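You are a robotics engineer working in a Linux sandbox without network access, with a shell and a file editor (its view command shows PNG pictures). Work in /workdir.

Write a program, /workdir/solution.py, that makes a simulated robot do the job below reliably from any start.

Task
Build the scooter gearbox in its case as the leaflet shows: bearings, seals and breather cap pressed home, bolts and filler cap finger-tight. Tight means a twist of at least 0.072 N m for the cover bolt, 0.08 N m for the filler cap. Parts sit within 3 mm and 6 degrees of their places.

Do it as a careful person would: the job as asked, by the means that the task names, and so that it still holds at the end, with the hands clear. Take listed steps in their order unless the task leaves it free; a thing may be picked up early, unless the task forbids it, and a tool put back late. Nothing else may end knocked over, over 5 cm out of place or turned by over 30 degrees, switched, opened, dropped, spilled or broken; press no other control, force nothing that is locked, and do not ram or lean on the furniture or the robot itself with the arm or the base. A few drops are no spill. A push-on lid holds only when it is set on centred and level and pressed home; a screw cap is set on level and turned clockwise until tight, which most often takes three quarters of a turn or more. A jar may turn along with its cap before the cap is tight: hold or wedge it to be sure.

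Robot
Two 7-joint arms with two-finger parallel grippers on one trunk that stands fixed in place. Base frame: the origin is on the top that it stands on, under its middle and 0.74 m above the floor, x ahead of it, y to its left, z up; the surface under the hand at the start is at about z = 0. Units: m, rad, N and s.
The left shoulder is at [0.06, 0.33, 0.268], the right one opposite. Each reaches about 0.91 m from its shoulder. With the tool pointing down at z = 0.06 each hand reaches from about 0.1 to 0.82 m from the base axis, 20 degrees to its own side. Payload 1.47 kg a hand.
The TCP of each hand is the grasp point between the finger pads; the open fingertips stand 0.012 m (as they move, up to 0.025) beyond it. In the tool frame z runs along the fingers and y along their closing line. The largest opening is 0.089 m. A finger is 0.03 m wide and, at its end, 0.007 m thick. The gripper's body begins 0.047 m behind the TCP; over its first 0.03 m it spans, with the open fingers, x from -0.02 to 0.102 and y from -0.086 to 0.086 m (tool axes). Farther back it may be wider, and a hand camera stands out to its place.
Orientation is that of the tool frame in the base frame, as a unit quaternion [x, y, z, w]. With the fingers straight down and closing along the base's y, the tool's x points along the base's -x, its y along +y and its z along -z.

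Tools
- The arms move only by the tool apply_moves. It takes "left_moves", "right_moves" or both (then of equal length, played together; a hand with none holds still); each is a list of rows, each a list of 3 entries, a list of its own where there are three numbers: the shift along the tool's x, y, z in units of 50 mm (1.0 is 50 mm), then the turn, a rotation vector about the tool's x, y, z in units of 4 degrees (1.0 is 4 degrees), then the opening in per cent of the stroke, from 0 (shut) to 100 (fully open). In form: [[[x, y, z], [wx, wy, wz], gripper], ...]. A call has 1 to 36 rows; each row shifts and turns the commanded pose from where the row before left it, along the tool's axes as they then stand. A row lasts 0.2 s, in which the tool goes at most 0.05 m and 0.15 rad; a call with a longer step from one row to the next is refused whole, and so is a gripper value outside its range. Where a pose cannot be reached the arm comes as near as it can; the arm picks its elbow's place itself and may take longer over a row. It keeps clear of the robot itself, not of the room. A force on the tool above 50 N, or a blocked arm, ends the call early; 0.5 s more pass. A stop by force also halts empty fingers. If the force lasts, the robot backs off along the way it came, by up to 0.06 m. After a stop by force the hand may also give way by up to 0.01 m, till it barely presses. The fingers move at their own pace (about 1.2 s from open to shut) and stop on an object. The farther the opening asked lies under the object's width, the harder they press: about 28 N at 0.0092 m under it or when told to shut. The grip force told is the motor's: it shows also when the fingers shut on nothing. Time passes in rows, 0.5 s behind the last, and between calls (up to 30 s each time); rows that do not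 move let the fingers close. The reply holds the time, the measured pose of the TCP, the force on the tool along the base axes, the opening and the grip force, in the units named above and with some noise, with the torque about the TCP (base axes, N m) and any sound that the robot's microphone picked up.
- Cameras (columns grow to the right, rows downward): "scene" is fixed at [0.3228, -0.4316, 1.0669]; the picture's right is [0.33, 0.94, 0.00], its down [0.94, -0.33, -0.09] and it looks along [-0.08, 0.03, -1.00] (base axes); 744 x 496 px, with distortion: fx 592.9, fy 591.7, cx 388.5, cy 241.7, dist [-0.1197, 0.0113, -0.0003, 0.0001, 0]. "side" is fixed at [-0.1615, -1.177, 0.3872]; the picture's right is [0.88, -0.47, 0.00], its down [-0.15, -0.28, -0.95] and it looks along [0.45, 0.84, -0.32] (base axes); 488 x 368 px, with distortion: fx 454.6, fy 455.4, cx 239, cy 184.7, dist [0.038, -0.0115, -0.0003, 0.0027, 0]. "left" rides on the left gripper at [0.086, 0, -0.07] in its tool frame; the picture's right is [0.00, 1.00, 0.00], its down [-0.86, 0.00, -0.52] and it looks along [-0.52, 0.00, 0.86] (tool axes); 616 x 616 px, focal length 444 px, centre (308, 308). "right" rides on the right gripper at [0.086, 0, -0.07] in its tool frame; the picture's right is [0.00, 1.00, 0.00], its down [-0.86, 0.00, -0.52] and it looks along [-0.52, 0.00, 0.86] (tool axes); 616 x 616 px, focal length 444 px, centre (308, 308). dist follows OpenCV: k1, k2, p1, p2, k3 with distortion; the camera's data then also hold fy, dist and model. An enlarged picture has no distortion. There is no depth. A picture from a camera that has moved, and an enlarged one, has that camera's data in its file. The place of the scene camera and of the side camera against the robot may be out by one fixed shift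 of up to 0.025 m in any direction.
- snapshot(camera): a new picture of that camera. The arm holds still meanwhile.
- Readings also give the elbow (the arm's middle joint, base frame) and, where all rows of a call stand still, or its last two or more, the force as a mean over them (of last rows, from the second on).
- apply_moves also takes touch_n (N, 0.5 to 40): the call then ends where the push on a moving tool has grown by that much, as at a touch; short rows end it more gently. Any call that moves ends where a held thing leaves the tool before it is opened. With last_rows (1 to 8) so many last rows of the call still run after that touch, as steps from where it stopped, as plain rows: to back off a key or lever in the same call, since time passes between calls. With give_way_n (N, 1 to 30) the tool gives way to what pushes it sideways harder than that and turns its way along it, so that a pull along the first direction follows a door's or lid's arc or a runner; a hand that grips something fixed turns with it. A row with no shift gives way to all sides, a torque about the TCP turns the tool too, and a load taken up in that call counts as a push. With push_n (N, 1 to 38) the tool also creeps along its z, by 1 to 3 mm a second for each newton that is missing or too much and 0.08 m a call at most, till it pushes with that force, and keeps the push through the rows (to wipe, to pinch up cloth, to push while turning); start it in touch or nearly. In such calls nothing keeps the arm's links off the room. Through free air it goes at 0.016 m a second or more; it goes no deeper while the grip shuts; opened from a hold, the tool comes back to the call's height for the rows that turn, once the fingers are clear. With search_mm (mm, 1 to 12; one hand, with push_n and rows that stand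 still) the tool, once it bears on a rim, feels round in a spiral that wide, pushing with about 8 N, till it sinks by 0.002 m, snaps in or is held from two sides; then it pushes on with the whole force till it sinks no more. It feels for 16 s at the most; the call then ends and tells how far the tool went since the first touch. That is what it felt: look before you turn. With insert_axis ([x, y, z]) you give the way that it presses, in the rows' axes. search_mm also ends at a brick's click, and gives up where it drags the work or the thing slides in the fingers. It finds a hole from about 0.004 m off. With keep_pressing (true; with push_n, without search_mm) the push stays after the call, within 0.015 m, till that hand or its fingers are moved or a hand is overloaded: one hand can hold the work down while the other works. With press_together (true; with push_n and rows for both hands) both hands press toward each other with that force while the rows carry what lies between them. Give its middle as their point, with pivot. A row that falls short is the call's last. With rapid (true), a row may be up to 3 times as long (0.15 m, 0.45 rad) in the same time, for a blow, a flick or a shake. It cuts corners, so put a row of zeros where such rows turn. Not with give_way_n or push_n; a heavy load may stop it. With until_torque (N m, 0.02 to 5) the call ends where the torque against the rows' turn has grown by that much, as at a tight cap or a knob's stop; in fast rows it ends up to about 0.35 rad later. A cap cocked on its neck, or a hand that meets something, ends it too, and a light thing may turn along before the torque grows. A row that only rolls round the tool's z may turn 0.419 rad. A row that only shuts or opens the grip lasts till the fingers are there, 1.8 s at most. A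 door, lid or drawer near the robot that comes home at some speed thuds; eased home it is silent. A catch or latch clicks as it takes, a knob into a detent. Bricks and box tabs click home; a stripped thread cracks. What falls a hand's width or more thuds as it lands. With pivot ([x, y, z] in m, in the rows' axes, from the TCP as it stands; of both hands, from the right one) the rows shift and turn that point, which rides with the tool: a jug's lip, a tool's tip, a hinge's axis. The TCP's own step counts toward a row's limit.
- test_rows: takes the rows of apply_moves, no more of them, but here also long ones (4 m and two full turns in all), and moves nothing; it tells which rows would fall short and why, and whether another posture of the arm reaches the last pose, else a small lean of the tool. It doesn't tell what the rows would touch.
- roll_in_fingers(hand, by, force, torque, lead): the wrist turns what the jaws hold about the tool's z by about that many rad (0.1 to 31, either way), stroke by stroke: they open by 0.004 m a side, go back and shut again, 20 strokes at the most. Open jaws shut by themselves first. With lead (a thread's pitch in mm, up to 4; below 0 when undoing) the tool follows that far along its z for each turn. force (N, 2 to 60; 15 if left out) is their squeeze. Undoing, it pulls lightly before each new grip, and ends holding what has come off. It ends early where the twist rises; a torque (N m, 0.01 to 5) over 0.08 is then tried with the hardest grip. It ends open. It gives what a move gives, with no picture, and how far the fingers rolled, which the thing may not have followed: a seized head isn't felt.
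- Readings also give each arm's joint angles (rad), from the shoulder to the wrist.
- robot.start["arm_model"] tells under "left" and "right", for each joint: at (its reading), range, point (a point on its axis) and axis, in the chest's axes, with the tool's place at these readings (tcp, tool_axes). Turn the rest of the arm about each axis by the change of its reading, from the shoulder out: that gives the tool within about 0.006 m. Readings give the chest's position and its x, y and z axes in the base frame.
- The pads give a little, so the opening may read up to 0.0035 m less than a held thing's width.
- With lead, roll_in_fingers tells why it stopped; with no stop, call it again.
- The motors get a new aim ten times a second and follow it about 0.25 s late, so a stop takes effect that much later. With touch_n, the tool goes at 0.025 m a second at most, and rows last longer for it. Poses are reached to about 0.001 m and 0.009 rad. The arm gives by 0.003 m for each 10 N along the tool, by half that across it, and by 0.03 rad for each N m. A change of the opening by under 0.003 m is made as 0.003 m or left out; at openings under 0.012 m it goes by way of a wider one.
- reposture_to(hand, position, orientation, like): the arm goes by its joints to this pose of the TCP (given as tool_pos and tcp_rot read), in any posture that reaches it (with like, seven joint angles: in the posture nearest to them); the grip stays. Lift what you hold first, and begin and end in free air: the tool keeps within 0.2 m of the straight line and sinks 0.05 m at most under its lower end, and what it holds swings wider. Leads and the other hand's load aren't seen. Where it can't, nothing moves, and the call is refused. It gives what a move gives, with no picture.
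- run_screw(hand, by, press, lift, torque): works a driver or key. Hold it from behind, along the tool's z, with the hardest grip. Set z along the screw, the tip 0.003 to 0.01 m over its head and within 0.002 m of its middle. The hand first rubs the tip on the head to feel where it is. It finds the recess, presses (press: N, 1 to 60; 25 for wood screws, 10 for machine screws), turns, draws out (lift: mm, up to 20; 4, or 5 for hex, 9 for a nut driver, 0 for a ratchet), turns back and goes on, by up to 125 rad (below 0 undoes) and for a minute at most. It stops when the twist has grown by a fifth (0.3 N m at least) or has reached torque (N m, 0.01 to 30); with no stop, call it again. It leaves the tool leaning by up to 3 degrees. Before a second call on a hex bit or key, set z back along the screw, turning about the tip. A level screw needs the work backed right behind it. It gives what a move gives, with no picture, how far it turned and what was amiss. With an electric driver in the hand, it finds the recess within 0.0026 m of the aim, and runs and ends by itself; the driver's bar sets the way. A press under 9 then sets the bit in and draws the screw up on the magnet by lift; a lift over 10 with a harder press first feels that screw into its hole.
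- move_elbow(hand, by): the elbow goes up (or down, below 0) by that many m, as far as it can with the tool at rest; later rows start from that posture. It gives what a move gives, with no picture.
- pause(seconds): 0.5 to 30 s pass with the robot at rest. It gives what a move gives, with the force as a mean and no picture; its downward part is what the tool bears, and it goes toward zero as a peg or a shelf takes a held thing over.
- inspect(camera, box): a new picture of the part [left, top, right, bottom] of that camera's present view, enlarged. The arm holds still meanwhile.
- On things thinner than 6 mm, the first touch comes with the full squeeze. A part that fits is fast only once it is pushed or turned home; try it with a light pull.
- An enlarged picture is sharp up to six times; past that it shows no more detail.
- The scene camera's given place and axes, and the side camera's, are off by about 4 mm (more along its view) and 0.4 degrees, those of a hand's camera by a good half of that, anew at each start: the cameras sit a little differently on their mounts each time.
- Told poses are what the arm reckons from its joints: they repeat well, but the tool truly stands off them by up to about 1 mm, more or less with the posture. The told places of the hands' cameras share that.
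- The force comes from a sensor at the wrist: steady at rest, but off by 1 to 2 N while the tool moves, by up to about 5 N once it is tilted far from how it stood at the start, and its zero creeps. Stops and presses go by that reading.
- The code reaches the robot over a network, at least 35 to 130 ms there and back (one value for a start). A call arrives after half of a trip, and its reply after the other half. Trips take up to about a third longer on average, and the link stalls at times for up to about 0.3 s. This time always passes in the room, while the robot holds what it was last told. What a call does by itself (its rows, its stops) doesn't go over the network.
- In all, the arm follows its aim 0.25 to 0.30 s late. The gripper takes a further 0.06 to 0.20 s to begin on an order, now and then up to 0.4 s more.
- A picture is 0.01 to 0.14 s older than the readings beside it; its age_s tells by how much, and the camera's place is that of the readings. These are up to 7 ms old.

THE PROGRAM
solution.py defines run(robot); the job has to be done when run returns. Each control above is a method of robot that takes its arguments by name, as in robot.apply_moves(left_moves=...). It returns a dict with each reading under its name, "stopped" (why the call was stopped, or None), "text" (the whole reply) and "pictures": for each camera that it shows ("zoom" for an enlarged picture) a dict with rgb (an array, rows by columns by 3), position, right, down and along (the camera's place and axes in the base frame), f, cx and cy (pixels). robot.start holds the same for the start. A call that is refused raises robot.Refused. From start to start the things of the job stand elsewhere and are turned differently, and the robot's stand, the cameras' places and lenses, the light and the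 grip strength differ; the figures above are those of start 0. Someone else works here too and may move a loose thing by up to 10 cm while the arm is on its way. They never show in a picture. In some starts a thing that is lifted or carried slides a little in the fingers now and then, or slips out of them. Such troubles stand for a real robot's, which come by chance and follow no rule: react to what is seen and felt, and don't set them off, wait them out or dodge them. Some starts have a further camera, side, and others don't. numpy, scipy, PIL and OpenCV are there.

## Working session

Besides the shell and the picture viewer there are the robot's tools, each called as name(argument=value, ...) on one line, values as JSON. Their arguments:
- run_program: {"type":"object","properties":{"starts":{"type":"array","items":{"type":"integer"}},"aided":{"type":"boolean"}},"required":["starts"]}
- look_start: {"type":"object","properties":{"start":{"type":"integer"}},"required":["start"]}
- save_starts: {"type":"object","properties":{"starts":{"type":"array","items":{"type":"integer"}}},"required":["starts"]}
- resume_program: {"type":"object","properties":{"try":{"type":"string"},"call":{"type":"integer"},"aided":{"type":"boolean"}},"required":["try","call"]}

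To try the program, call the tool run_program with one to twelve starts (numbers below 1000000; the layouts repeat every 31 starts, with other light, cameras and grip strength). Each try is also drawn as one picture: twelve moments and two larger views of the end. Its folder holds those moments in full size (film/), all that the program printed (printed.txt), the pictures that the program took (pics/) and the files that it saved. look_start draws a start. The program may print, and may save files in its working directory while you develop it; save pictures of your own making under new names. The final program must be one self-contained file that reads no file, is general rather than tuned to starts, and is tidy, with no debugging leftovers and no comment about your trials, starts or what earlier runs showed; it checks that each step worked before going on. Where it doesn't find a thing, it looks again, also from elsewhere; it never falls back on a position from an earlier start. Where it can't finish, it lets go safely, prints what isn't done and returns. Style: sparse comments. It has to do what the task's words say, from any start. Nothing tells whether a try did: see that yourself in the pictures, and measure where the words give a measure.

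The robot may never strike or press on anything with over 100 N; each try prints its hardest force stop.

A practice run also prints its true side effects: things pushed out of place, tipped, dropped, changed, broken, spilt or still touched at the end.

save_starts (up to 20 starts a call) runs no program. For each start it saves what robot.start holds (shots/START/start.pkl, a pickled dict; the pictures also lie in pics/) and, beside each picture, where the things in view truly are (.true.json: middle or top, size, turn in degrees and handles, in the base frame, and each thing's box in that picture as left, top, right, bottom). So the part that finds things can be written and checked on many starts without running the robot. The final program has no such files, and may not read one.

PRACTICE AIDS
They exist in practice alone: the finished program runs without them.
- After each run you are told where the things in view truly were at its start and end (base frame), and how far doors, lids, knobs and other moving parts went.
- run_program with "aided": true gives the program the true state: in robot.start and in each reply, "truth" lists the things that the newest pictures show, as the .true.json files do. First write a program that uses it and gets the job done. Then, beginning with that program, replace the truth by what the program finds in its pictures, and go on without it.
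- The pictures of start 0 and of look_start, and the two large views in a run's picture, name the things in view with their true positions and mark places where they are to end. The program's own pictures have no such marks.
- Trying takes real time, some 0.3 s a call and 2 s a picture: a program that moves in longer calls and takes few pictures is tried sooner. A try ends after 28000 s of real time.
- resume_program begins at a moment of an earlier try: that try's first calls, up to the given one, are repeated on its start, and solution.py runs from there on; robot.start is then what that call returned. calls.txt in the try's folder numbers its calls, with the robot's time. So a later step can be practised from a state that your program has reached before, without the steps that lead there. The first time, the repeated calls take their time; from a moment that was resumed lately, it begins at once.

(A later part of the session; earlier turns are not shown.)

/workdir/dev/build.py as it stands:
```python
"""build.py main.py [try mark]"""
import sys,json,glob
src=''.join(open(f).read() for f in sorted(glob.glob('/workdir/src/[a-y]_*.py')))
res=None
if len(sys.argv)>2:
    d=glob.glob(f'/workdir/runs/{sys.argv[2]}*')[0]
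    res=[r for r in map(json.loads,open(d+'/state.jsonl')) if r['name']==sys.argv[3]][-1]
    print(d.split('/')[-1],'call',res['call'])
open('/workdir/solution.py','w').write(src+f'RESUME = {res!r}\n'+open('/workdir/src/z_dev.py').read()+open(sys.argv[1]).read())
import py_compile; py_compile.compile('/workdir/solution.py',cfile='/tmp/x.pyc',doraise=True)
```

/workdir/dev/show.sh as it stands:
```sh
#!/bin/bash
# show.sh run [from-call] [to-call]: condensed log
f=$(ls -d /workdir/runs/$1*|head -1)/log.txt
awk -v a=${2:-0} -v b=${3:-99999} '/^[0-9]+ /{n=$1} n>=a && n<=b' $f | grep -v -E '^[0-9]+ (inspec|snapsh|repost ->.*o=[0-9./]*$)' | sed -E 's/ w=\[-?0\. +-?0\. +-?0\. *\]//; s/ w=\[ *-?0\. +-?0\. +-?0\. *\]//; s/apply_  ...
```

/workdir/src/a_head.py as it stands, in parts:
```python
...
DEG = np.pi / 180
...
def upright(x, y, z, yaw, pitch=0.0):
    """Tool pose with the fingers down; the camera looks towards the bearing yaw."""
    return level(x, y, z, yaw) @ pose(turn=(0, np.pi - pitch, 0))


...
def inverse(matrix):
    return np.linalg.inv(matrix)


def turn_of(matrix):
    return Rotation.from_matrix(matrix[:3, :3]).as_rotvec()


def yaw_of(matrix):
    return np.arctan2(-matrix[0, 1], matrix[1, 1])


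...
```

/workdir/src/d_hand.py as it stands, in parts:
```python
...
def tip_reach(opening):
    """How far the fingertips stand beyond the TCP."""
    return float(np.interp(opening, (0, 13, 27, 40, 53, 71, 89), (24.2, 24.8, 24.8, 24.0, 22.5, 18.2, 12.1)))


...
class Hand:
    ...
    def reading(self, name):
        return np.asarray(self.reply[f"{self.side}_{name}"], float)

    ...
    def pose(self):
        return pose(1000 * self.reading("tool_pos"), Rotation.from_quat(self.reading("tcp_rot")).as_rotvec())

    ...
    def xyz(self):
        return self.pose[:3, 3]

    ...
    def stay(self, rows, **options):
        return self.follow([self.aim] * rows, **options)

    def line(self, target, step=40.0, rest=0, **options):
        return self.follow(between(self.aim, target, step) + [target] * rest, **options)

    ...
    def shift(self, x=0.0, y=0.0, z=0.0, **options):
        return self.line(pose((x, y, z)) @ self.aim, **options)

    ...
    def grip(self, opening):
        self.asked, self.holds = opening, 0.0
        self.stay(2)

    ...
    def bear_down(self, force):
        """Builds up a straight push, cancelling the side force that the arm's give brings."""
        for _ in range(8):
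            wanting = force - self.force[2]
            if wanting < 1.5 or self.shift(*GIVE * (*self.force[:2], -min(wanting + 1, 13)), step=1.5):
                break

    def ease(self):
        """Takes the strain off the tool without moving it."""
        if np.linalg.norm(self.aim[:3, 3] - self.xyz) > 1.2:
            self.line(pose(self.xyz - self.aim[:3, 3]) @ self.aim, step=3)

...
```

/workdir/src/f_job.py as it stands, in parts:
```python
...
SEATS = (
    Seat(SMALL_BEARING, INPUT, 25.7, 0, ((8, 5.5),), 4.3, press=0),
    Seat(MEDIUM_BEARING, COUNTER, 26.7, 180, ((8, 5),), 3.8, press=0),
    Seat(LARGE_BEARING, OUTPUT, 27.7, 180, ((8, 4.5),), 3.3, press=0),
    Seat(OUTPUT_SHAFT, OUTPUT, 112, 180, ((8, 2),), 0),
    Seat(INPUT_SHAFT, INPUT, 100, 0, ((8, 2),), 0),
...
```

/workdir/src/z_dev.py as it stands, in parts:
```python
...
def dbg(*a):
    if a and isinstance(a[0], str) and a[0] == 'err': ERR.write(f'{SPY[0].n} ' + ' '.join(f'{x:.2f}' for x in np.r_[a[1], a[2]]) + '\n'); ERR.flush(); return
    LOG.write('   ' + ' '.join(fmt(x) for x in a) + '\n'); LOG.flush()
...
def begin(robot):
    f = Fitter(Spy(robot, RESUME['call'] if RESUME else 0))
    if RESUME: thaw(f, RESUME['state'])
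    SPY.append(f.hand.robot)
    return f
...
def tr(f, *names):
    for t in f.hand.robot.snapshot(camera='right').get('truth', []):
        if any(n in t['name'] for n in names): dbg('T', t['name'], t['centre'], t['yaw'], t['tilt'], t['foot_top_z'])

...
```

View /tmp/b.png

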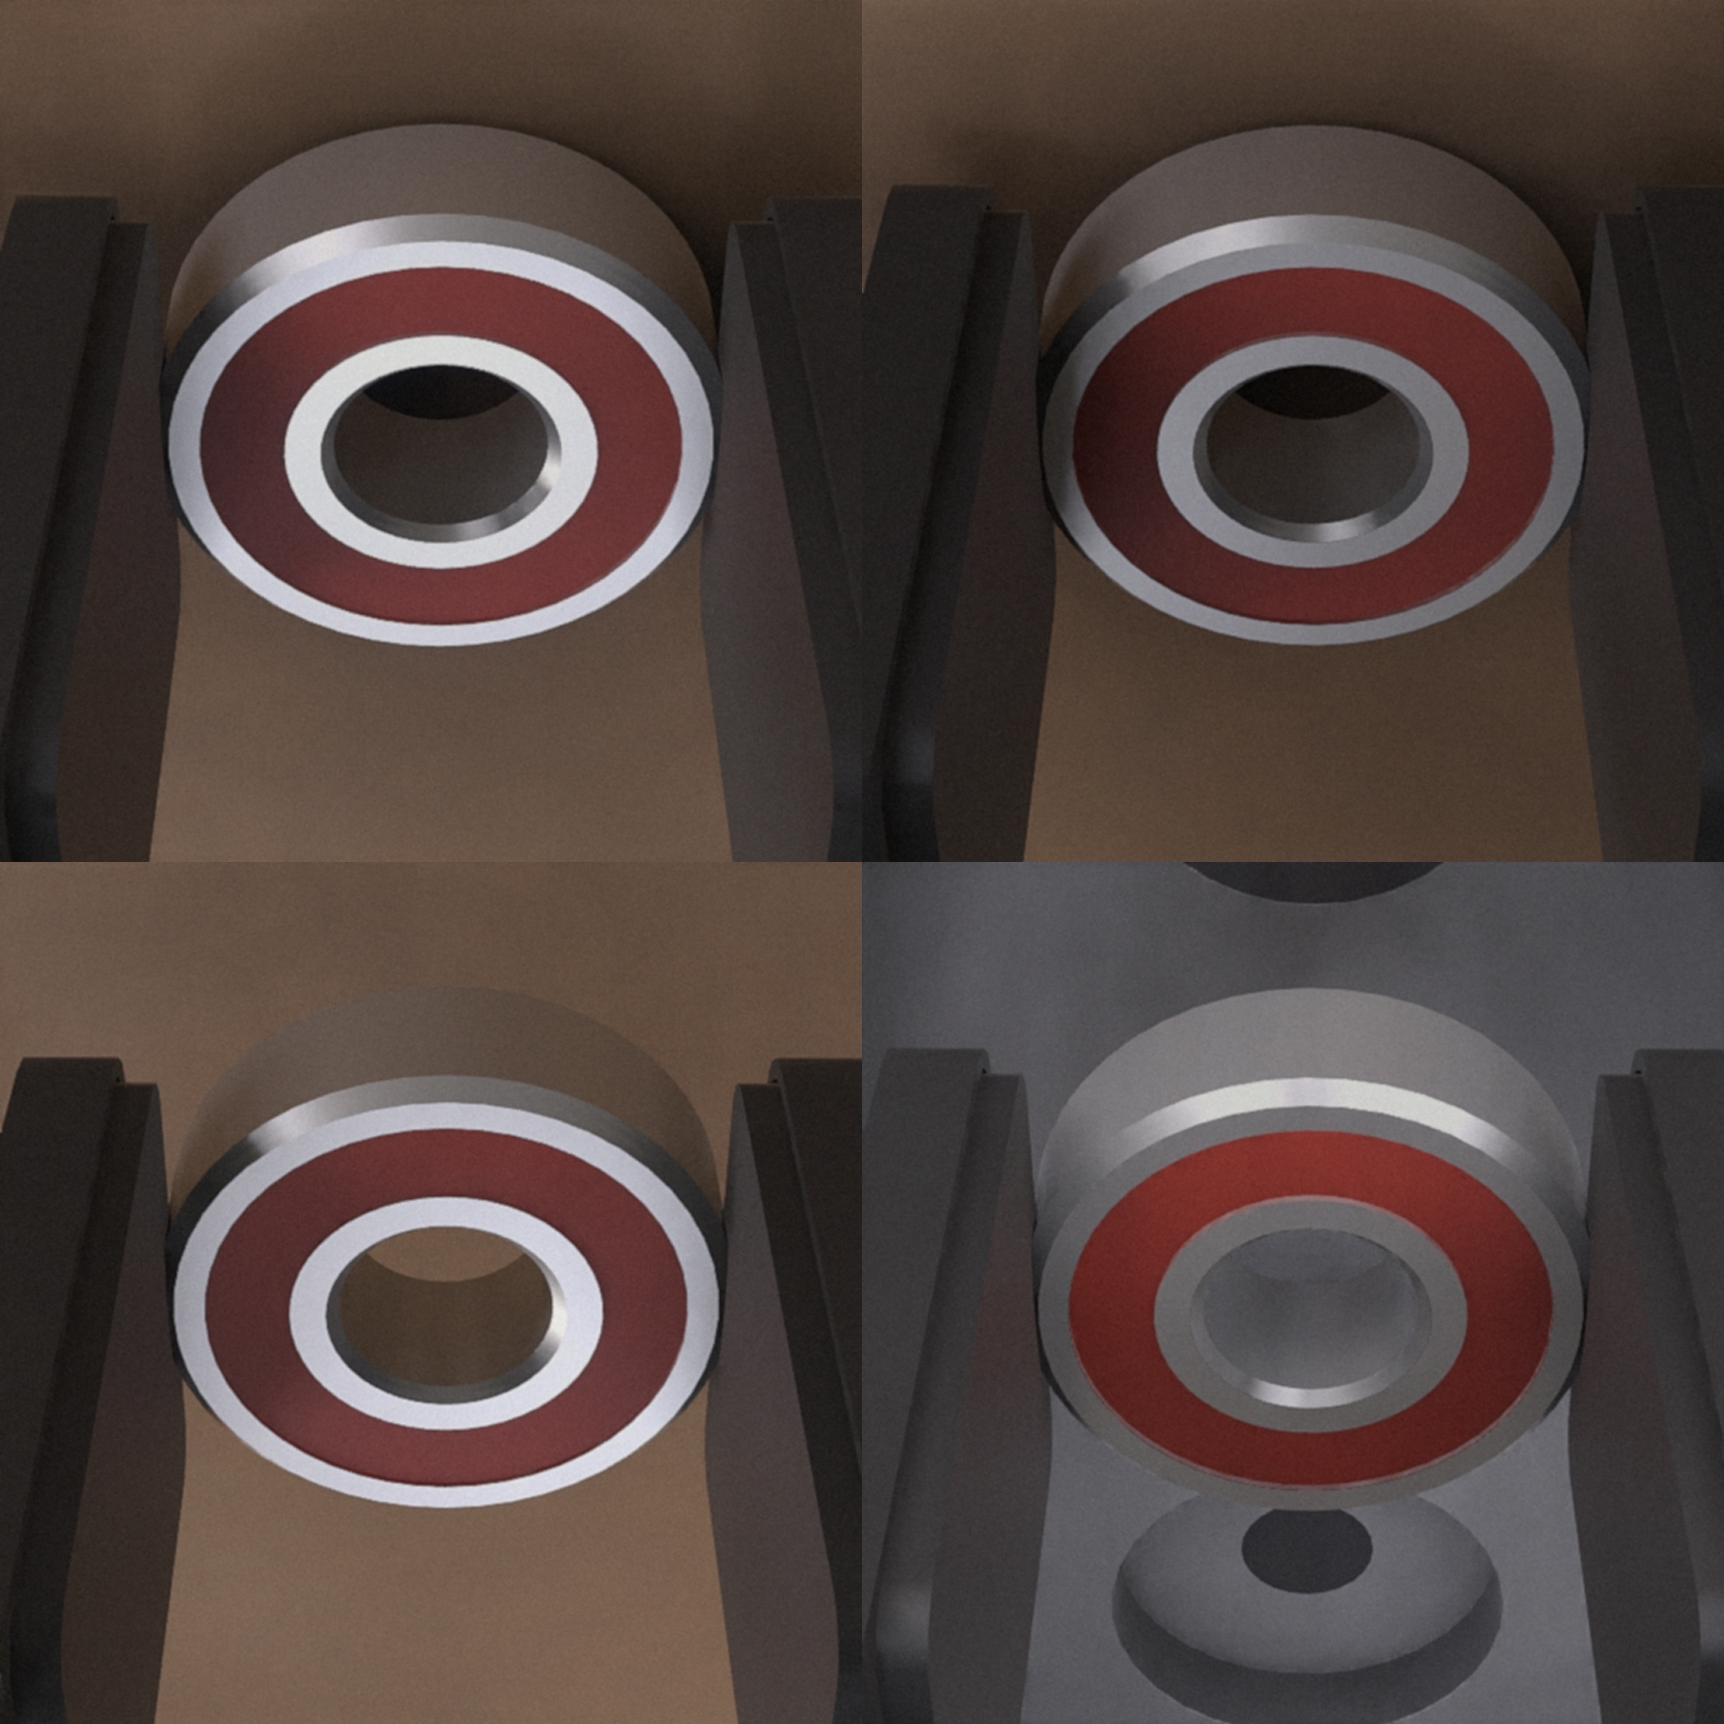

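```bash
cd /workdir && cat > dev/x_probe.py <<'EOF'
def run(robot):
    f = begin(robot); hand = f.hand; seat = SEATS[0]; kind = seat.kind
    hand.aim = hand.pose; hand.asked = 43
    x, y, _ = hand.xyz; yaw = yaw_of(hand.pose)
    hand.shift(z=-8, step=1.5, touch_n=5); hand.bear_down(6); table = hand.tips; dbg('table', table, hand.force)
    hand.ease(); hand.shift(z=8)
    for depth in (3.0, 2.6, 2.3, 2.0, 1.7):
        hand.grip(36)
        z = table + 10 - depth + tip_reach(31.6)
        hand.line(upright(x, y, z + 4, yaw), rest=1)
        hand.line(upright(x, y, z, yaw), step=1.5, rest=1)
        z0 = hand.xyz[2]
        hand.grip(0)
        dbg('depth', depth, 'got', depth - (z0 - z), depth - (hand.xyz[2] - z), hand.opening, hand.force)
        hand.shift(z=5, step=2, rest=1); dbg('  lifted', hand.opening); tr(f, 'small')
        if hand.opening < 28: continue
        hand.shift(z=-8, step=1.5, touch_n=4); dbg('  down', depth - (hand.xyz[2] - z), hand.force)
        for force in (15, 28, 38, 45):
            hand.bear_down(force); dbg('  push', depth - (hand.xyz[2] - z), hand.force, hand.opening)
        hand.ease()
    hand.grip(40); hand.shift(z=30)
EOF
python dev/build.py dev/x_probe.py 038_start501 s0
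```

```text
038_start501 call 52
```

resume_program(try="041_start501", call=62, aided=true)

```text
start 501: the program ran to its end; ended at 163 s after 42 calls; force stops 0; side effects: none; picture: runs/044_start501/film.png
truly, at the start (base frame, m): input shaft middle [0.409, -0.348, 0.047], turned -96.0 degrees; countershaft middle [0.401, -0.432, 0.032], turned -96.0 degrees; output shaft middle [0.393, -0.517, 0.052], turned -96.0 degrees; final gear middle [0.248, -0.641, 0.011], turned -70.0 degrees; thrust washer middle [0.348, -0.602, 0.015], turned -86.0 degrees; hollow dowel middle [0.213, -0.725, 0.009], turned -108.0 degrees; hollow dowel middle [0.286, -0.724, 0.009], turned -74.0 degrees; case gasket middle [0.361, -0.119, 0.013], turned -79.0 degrees; gearbox cover middle [0.179, -0.164, 0.009], turned -93.0 degrees; small ball bearing middle [0.023, -0.497, 0.005], turned -113.0 degrees; medium ball bearing middle [0.127, -0.682, 0.006], turned -116.0 degrees; large ball bearing middle [0.054, -0.651, 0.006], turned -65.0 degrees; cover bolt middle [0.414, -0.602, 0.018], turned -89.0 degrees; cover bolt middle [0.415, -0.638, 0.018], turned -89.0 degrees; cover bolt middle [0.416, -0.674, 0.018], turned -89.0 degrees; cover bolt middle [0.416, -0.71, 0.018], turned -89.0 degrees
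truly, at the end (base frame, m): input shaft middle [0.409, -0.348, 0.047], turned -96.0 degrees; countershaft middle [0.401, -0.432, 0.032], turned -96.0 degrees; output shaft middle [0.393, -0.517, 0.052], turned -96.0 degrees; final gear middle [0.248, -0.641, 0.011], turned -70.0 degrees; thrust washer middle [0.348, -0.602, 0.015], turned -86.0 degrees; hollow dowel middle [0.213, -0.725, 0.009], turned -108.0 degrees; hollow dowel middle [0.286, -0.724, 0.009], turned -74.0 degrees; case gasket middle [0.361, -0.119, 0.013], turned -79.0 degrees; gearbox cover middle [0.179, -0.164, 0.009], turned -93.0 degrees; small ball bearing middle [0.023, -0.51, 0.005], turned -113.0 degrees; medium ball bearing middle [0.127, -0.682, 0.006], turned -116.0 degrees; large ball bearing middle [0.054, -0.651, 0.006], turned -65.0 degrees; cover bolt middle [0.414, -0.602, 0.018], turned -89.0 degrees; cover bolt middle [0.415, -0.638, 0.018], turned -89.0 degrees; cover bolt middle [0.416, -0.674, 0.018], turned -89.0 degrees; cover bolt middle [0.416, -0.71, 0.018], turned -89.0 degrees
```

```bash
cd /workdir && grep -E "^   " runs/044*/log.txt | cut -c1-150
```

```text
   table -0.03 [0.5 1.9 9.6]
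   depth 3.00 got 3.29 3.29 31.90 [0.1 0.2 0.2]
     lifted 31.90
   T small ball bearing [0.023, -0.497, 0.01] -113.00 0 [0.005, 0.015]
     down 3.19 [0.  0.  0.3]
     push 3.49 [ 2.3  4.4 18.1] 31.90
     push 9.39 [ 1.2  9.3 47.7] 31.90
     push 9.39 [ 1.2  9.3 47.7] 31.90
     push 9.39 [ 1.2  9.3 47.7] 31.90
   depth 2.60 got 2.59 0.19 0.00 [ 1.4  0.9 10.2]
     lifted 0.00
   T small ball bearing [0.023, -0.497, 0.005] -112.00 0 [0.0, 0.01]
   depth 2.30 got 1.89 0.09 0.00 [ 0.1 -0.1  1.4]
     lifted 0.00
   T small ball bearing [0.023, -0.502, 0.005] -112.00 0 [0.0, 0.01]
   depth 2.00 got 0.89 0.19 0.00 [0.3 0.2 8.6]
     lifted 0.00
   T small ball bearing [0.023, -0.51, 0.005] -112.00 0 [0.0, 0.01]
   depth 1.70 got 0.49 0.29 0.00 [ 0.5 -0.2  5.6]
     lifted 0.00
   T small ball bearing [0.023, -0.51, 0.005] -113.00 0 [0.0, 0.01]
```

```bash
cd /workdir && cat > dev/x_probe.py <<'EOF'
def run(robot):
    f = begin(robot); hand = f.hand
    hand.aim = hand.pose; hand.asked = 0
    base = hand.pose
    def show(tag): dbg(tag, (hand.xyz - base[:3, 3]), hand.force, hand.reading('torque'), turn_of(hand.pose @ inverse(base)) / DEG)
    hand.stay(3); show('rest')
    for axis in (0, 1):
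        for d in (0.8, 1.6, 0, -0.8, -1.6, 0):
            hand.line(pose(np.eye(3)[axis] * d) @ base, rest=2); show(f'{"xy"[axis]}{d}')
    for a in (3, 6, 0, -6, 0):
        hand.line(base @ pose(turn=(0, 0, a * DEG)), rest=2); show(f'tw{a}')
    for z in (1, 2, 3, 4, 3, 2, 1, 0, -0.5, -1, -1.5):
        hand.line(pose((0, 0, z)) @ base, rest=2); show(f'z{z}')
    tr(f, 'small')
EOF
python dev/build.py dev/x_probe.py 038_start501 s0; dev/show.sh 041 156 159 | cut -c1-120
```

```text
038_start501 call 52
156 r1 d=[-0. -0. 1.3] g=0.0 -> t=246 p=[ 240. -372.2 51.6] yaw=-89.8 tilt=[0.1 0.6] F=[0.1 0.3 0. ] T=[-0.02 0.01 0. ] 
157 r1 d=[-0. -0. 1.3] g=0.0 -> t=247 p=[ 240.2 -372.1 50.6] yaw=-89.8 tilt=[0.1 0.6] F=[-0.1 0.4 -0.3] T=[-0.02 -0.01 0
158 r1 d=[-0. -0. 1.3] g=0.0 -> t=248 p=[ 240. -372.4 49.5] yaw=-89.8 tilt=[0.1 0.6] F=[ 0.2 0.1 -0.4] T=[0.01 0.04 0. ]
 fed 4.11 [0.2 0. 0. ]
159 r2 d=[0. 0. 0.] g=34.3 -> t=248 p=[ 240. -372.4 49.5] yaw=-89.8 tilt=[0.1 0.6] F=[-0.2 0.2 0.1] T=[-0.03 -0.03 0.01]
```

resume_program(try="041_start501", call=158, aided=true)

```text
start 501: the program ran to its end; ended at 282 s after 30 calls; force stops 0; side effects: gb small bearing is still touched; picture: runs/045_start501/film.png
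truly, at the start (base frame, m): input shaft middle [0.409, -0.348, 0.047], turned -96.0 degrees; countershaft middle [0.401, -0.432, 0.032], turned -96.0 degrees; output shaft middle [0.393, -0.517, 0.052], turned -96.0 degrees; final gear middle [0.248, -0.641, 0.011], turned -70.0 degrees; thrust washer middle [0.348, -0.602, 0.015], turned -86.0 degrees; hollow dowel middle [0.213, -0.725, 0.009], turned -108.0 degrees; hollow dowel middle [0.286, -0.724, 0.009], turned -74.0 degrees; case gasket middle [0.361, -0.119, 0.013], turned -79.0 degrees; gearbox cover middle [0.179, -0.164, 0.009], turned -93.0 degrees; small ball bearing middle [0.023, -0.497, 0.005], turned -113.0 degrees; medium ball bearing middle [0.127, -0.682, 0.006], turned -116.0 degrees; large ball bearing middle [0.054, -0.651, 0.006], turned -65.0 degrees; cover bolt middle [0.414, -0.602, 0.018], turned -89.0 degrees; cover bolt middle [0.415, -0.638, 0.018], turned -89.0 degrees; cover bolt middle [0.416, -0.674, 0.018], turned -89.0 degrees; cover bolt middle [0.416, -0.71, 0.018], turned -89.0 degrees
truly, at the end (base frame, m): input shaft middle [0.409, -0.348, 0.047], turned -96.0 degrees; countershaft middle [0.401, -0.432, 0.032], turned -96.0 degrees; output shaft middle [0.393, -0.517, 0.052], turned -96.0 degrees; final gear middle [0.248, -0.641, 0.011], turned -70.0 degrees; thrust washer middle [0.348, -0.602, 0.015], turned -86.0 degrees; hollow dowel middle [0.213, -0.725, 0.009], turned -108.0 degrees; hollow dowel middle [0.286, -0.724, 0.009], turned -74.0 degrees; case gasket middle [0.361, -0.119, 0.013], turned -79.0 degrees; gearbox cover middle [0.179, -0.164, 0.009], turned -93.0 degrees; small ball bearing middle [0.24, -0.373, 0.024], turned -14.0 degrees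; medium ball bearing middle [0.127, -0.682, 0.006], turned -116.0 degrees; large ball bearing middle [0.054, -0.651, 0.006], turned -65.0 degrees; cover bolt middle [0.414, -0.602, 0.018], turned -89.0 degrees; cover bolt middle [0.415, -0.638, 0.018], turned -89.0 degrees; cover bolt middle [0.416, -0.674, 0.018], turned -89.0 degrees; cover bolt middle [0.416, -0.71, 0.018], turned -89.0 degrees
```

resume_program(try="038_start501", call=79, aided=true)

```text
start 501: the program ran to its end; ended at 168 s after 30 calls; force stops 0; side effects: gb small bearing is still touched; picture: runs/046_start501/film.png
truly, at the start (base frame, m): input shaft middle [0.409, -0.348, 0.047], turned -96.0 degrees; countershaft middle [0.401, -0.432, 0.032], turned -96.0 degrees; output shaft middle [0.393, -0.517, 0.052], turned -96.0 degrees; final gear middle [0.248, -0.641, 0.011], turned -70.0 degrees; thrust washer middle [0.348, -0.602, 0.015], turned -86.0 degrees; hollow dowel middle [0.213, -0.725, 0.009], turned -108.0 degrees; hollow dowel middle [0.286, -0.724, 0.009], turned -74.0 degrees; case gasket middle [0.361, -0.119, 0.013], turned -79.0 degrees; gearbox cover middle [0.179, -0.164, 0.009], turned -93.0 degrees; small ball bearing middle [0.023, -0.497, 0.005], turned -113.0 degrees; medium ball bearing middle [0.127, -0.682, 0.006], turned -116.0 degrees; large ball bearing middle [0.054, -0.651, 0.006], turned -65.0 degrees; cover bolt middle [0.414, -0.602, 0.018], turned -89.0 degrees; cover bolt middle [0.415, -0.638, 0.018], turned -89.0 degrees; cover bolt middle [0.416, -0.674, 0.018], turned -89.0 degrees; cover bolt middle [0.416, -0.71, 0.018], turned -89.0 degrees
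truly, at the end (base frame, m): input shaft middle [0.409, -0.348, 0.047], turned -96.0 degrees; countershaft middle [0.401, -0.432, 0.032], turned -96.0 degrees; output shaft middle [0.393, -0.517, 0.052], turned -96.0 degrees; final gear middle [0.248, -0.641, 0.011], turned -70.0 degrees; thrust washer middle [0.348, -0.602, 0.015], turned -86.0 degrees; hollow dowel middle [0.213, -0.725, 0.009], turned -108.0 degrees; hollow dowel middle [0.286, -0.724, 0.009], turned -74.0 degrees; case gasket middle [0.361, -0.119, 0.013], turned -79.0 degrees; gearbox cover middle [0.179, -0.164, 0.009], turned -93.0 degrees; small ball bearing middle [0.24, -0.373, 0.024], turned -17.0 degrees; medium ball bearing middle [0.127, -0.682, 0.006], turned -116.0 degrees; large ball bearing middle [0.054, -0.651, 0.006], turned -65.0 degrees; cover bolt middle [0.414, -0.602, 0.018], turned -89.0 degrees; cover bolt middle [0.415, -0.638, 0.018], turned -89.0 degrees; cover bolt middle [0.416, -0.674, 0.018], turned -89.0 degrees; cover bolt middle [0.416, -0.71, 0.018], turned -89.0 degrees
```

```bash
cd /workdir && paste <(grep -E "^   " runs/045*/log.txt | tr -s ' ' | cut -c1-62 | awk '{printf "%-64s\n",$0}') <(grep -E "^   " runs/046*/log.txt | tr -s ' '| cut -c1-62)
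```

```text
 rest [0. 0. 0.] [ 0.2 0.1 -0.2] [0. 0.03 0. ] [-0. -0. 0.]     	 rest [ 0. -0.1 0. ] [-0.1 0.1 0.5] [-0.04 0. 0. ] [-0. -0. -0
 x0.8 [0.2 0.1 0. ] [-2.7 0.5 0.9] [ 0.01 0.03 -0.02] [ 0.08 0  	 x0.8 [0. 0. 0.] [-1.8 -2.2 1.1] [-0.05 0.01 -0.02] [-0.08 0.0
 x1.6 [0.2 0.1 0. ] [-2.8 0.6 0.8] [-0.01 0.03 -0.01] [0.08 0.  	 x1.6 [ 0.2 -0.1 0. ] [-2.6 -0.2 1.1] [-0.03 0.06 0. ] [0.08 0
 x0 [0.1 0.1 0. ] [-0.7 0.1 0. ] [ 0. 0. -0.01] [0.08 0.08 0.   	 x0 [ 0. -0.1 0. ] [-0.3 -0.1 0.1] [-0.03 0.04 0. ] [-0. -0. -
 x-0.8 [0.1 0.1 0. ] [-0.4 0.3 0.1] [-0.01 0.03 -0.01] [0.08 0  	 x-0.8 [-0.2 0.1 0. ] [ 0.7 -2.2 0.4] [-0.1 -0.05 -0.02] [-0.0
 x-1.6 [-0.2 -0.1 0. ] [1. 2.3 0. ] [ 0.05 -0.07 0.01] [ 0.24   	 x-1.6 [-0.5 -0.1 0. ] [ 2.8 -1. -0.3] [-0.02 -0.04 -0.02] [-0
 x0 [-0.2 0. 0. ] [0. 0.4 0.1] [ 0.01 -0.04 0. ] [-0. -0. 0.]   	 x0 [-0.2 0.1 0. ] [-0.5 -2.4 1.1] [-0.06 0.01 0. ] [-0.08 0.0
 y0.8 [0.1 0.2 0. ] [-1.9 -1.6 0.7] [-0.08 0.02 -0.01] [-0.08   	 y0.8 [-0.2 0.1 0. ] [-0.9 -2.5 0.8] [-0.06 -0.04 0. ] [-0.08 
 y1.6 [0. 0.4 0. ] [-1.7 -4.8 1. ] [-0.11 0.01 -0.02] [-0.16 0  	 y1.6 [-0.1 0.3 0.1] [-1.8 -6.5 1.6] [-0.17 -0.02 0.01] [-0.49
 y0 [0.1 0. 0. ] [-1.9 1.8 0.3] [0.03 0.04 0. ] [0.16 0.16 0.   	 y0 [-0.2 0.2 0. ] [-0.1 -0.5 -0.2] [-0.02 0. 0. ] [-0.16 -0. 
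 y-0.8 [0.1 0. 0. ] [-2. 2. 0.3] [0. 0.03 0. ] [0.16 0.16 0. ]  	 y-0.8 [ 0.1 -0.2 0. ] [-1.2 2.1 0.1] [0.02 0.03 0. ] [-0.16 0
 y-1.6 [ 0. -0.2 0.1] [-0.6 4.3 -0.2] [0.09 0.01 0.01] [ 0.32   	 y-1.6 [-0.1 -0.3 0.1] [-0.4 4.8 -0.2] [0.11 0.02 0.02] [-0. -
 y0 [0. 0. 0.] [-0.5 0.7 -0.3] [-0.01 0.01 -0.01] [ 0.16 -0. -  	 y0 [-0.1 -0.2 0. ] [-0.1 0.6 0.1] [0.01 0.02 0. ] [-0.16 -0. 
 tw3 [0.1 0.1 0. ] [-0.2 0.2 0. ] [ 0. -0.01 -0.01] [ 0.16 -0.  	 tw3 [0.1 0. 0. ] [0.2 0.1 0.1] [-0.03 0.02 0. ] [-0.25 0.08 -
 tw6 [0.2 0.1 0. ] [0.1 0. 0.3] [ 0. -0.02 0. ] [ 0.16 -0.15 -  	 tw6 [0.1 0.1 0. ] [0. 0.1 0.1] [ 0.02 -0.02 0. ] [-0.17 0. -6
 tw0 [0. 0.1 0. ] [-0.2 0.7 -0.1] [0.01 0.03 0. ] [0.08 0.08 0  	 tw0 [0.1 0. 0. ] [-0.3 0. 0.1] [-0.03 -0.01 -0.01] [-0.16 -0.
 tw-6 [-0.1 0. 0. ] [-0.3 0.5 0.2] [-0.02 -0.03 0. ] [ 0.09 -0  	 tw-6 [0. 0. 0.] [0. 0.1 0. ] [-0.01 -0.01 0. ] [-0.23 -0.09 6
 tw0 [0. 0. 0.] [-0.2 0.2 0.2] [-0.01 -0.03 0. ] [ 0.08 -0.08   	 tw0 [0. 0. 0.] [0. 0. 0.1] [-0.02 0. 0. ] [-0.08 -0.08 -0.32]
 z1 [-0.2 0. 0.9] [-0.1 0.1 -0.2] [-0.01 -0.02 -0.01] [ 0.08 -  	 z1 [ 0.1 -0.2 0.9] [ 0. 0.1 -0.3] [-0.03 0. 0. ] [-0.08 -0.08
 z2 [ 0.1 -0.4 1.7] [ 0.1 0.1 -0.4] [-0.02 0.01 -0.01] [ 0.08   	 z2 [-0.2 -0.2 1.7] [ 0.1 0.1 -0.4] [-0.02 0.01 0. ] [-0.08 -0
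 z3 [-0.2 0. 2.6] [ 0. -0.2 -0.2] [ 0.03 -0.01 -0.01] [ 0.08 -  	 z3 [-0.1 0. 2.5] [-0.1 0. -0.6] [ 0. -0.02 0. ] [-0.08 -0.08 
 z4 [-0.2 -0.1 3.5] [-0.2 0. -0.4] [-0.01 -0.03 -0.01] [ 0.08   	 z4 [ 0. -0.3 3.4] [ 0.1 0. -0.5] [-0.01 0.01 0. ] [-0.08 -0.0
 z3 [-0.2 -0.1 3.6] [ 0. 0.1 -0.3] [-0.02 0. -0.01] [ 0.08 -0.  	 z3 [-0.2 0. 2.1] [-1.7 -1.6 0.1] [-0.09 0.04 -0.01] [-0.16 0.
 z2 [-0.2 -0.1 2.5] [-0.7 3. 0.5] [ 0.02 0.02 -0.01] [0.24 0.0  	 z2 [-0.2 -0.1 2. ] [-0.4 -0.2 -0.4] [-0.05 0. 0. ] [-0.16 -0.
 z1 [ 0. -0.2 1.2] [-0.1 0.3 -0.5] [ 0.01 0.01 -0.01] [ 0.08 -  	 z1 [ 0.1 -0.1 1.2] [ 0. 0.2 -0.2] [-0.04 0. -0.01] [-0.08 -0.
 z0 [-0.2 -0.1 0.1] [ 0.1 0. -0.1] [0.02 0. 0. ] [ 0.08 -0.08   	 z0 [-0.2 -0.1 0.1] [0. 0. 0.1] [ 0.01 -0.01 0. ] [-0.08 -0.08
 z-0.5 [-0.2 -0.1 0.1] [ 0. 0.1 -0.1] [ 0.01 -0.02 0. ] [ 0.08  	 z-0.5 [-0.2 -0.1 0. ] [-0.8 0. 3.1] [ 0.02 -0.05 0.02] [-0.08
 z-1 [-0.1 -0.1 0. ] [-1.4 1.2 4.7] [-0.03 0. -0.02] [ 0.08 -0  	 z-1 [-0.2 -0.1 0. ] [-0.7 0.4 3.4] [-0.02 -0.04 0.01] [-0.08 
 z-1.5 [-0.1 -0.1 0. ] [-1.3 1. 4.9] [-0.04 0. -0.03] [ 0.08 -  	 z-1.5 [-0.2 -0.1 0. ] [-1.6 0.3 6.6] [ 0.02 -0.09 0.03] [-0.0
 T small ball bearing [0.24, -0.373, 0.024] -14.00 179 [0.019,  	 T small ball bearing [0.24, -0.373, 0.024] -17.00 1 [0.019, 0
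```

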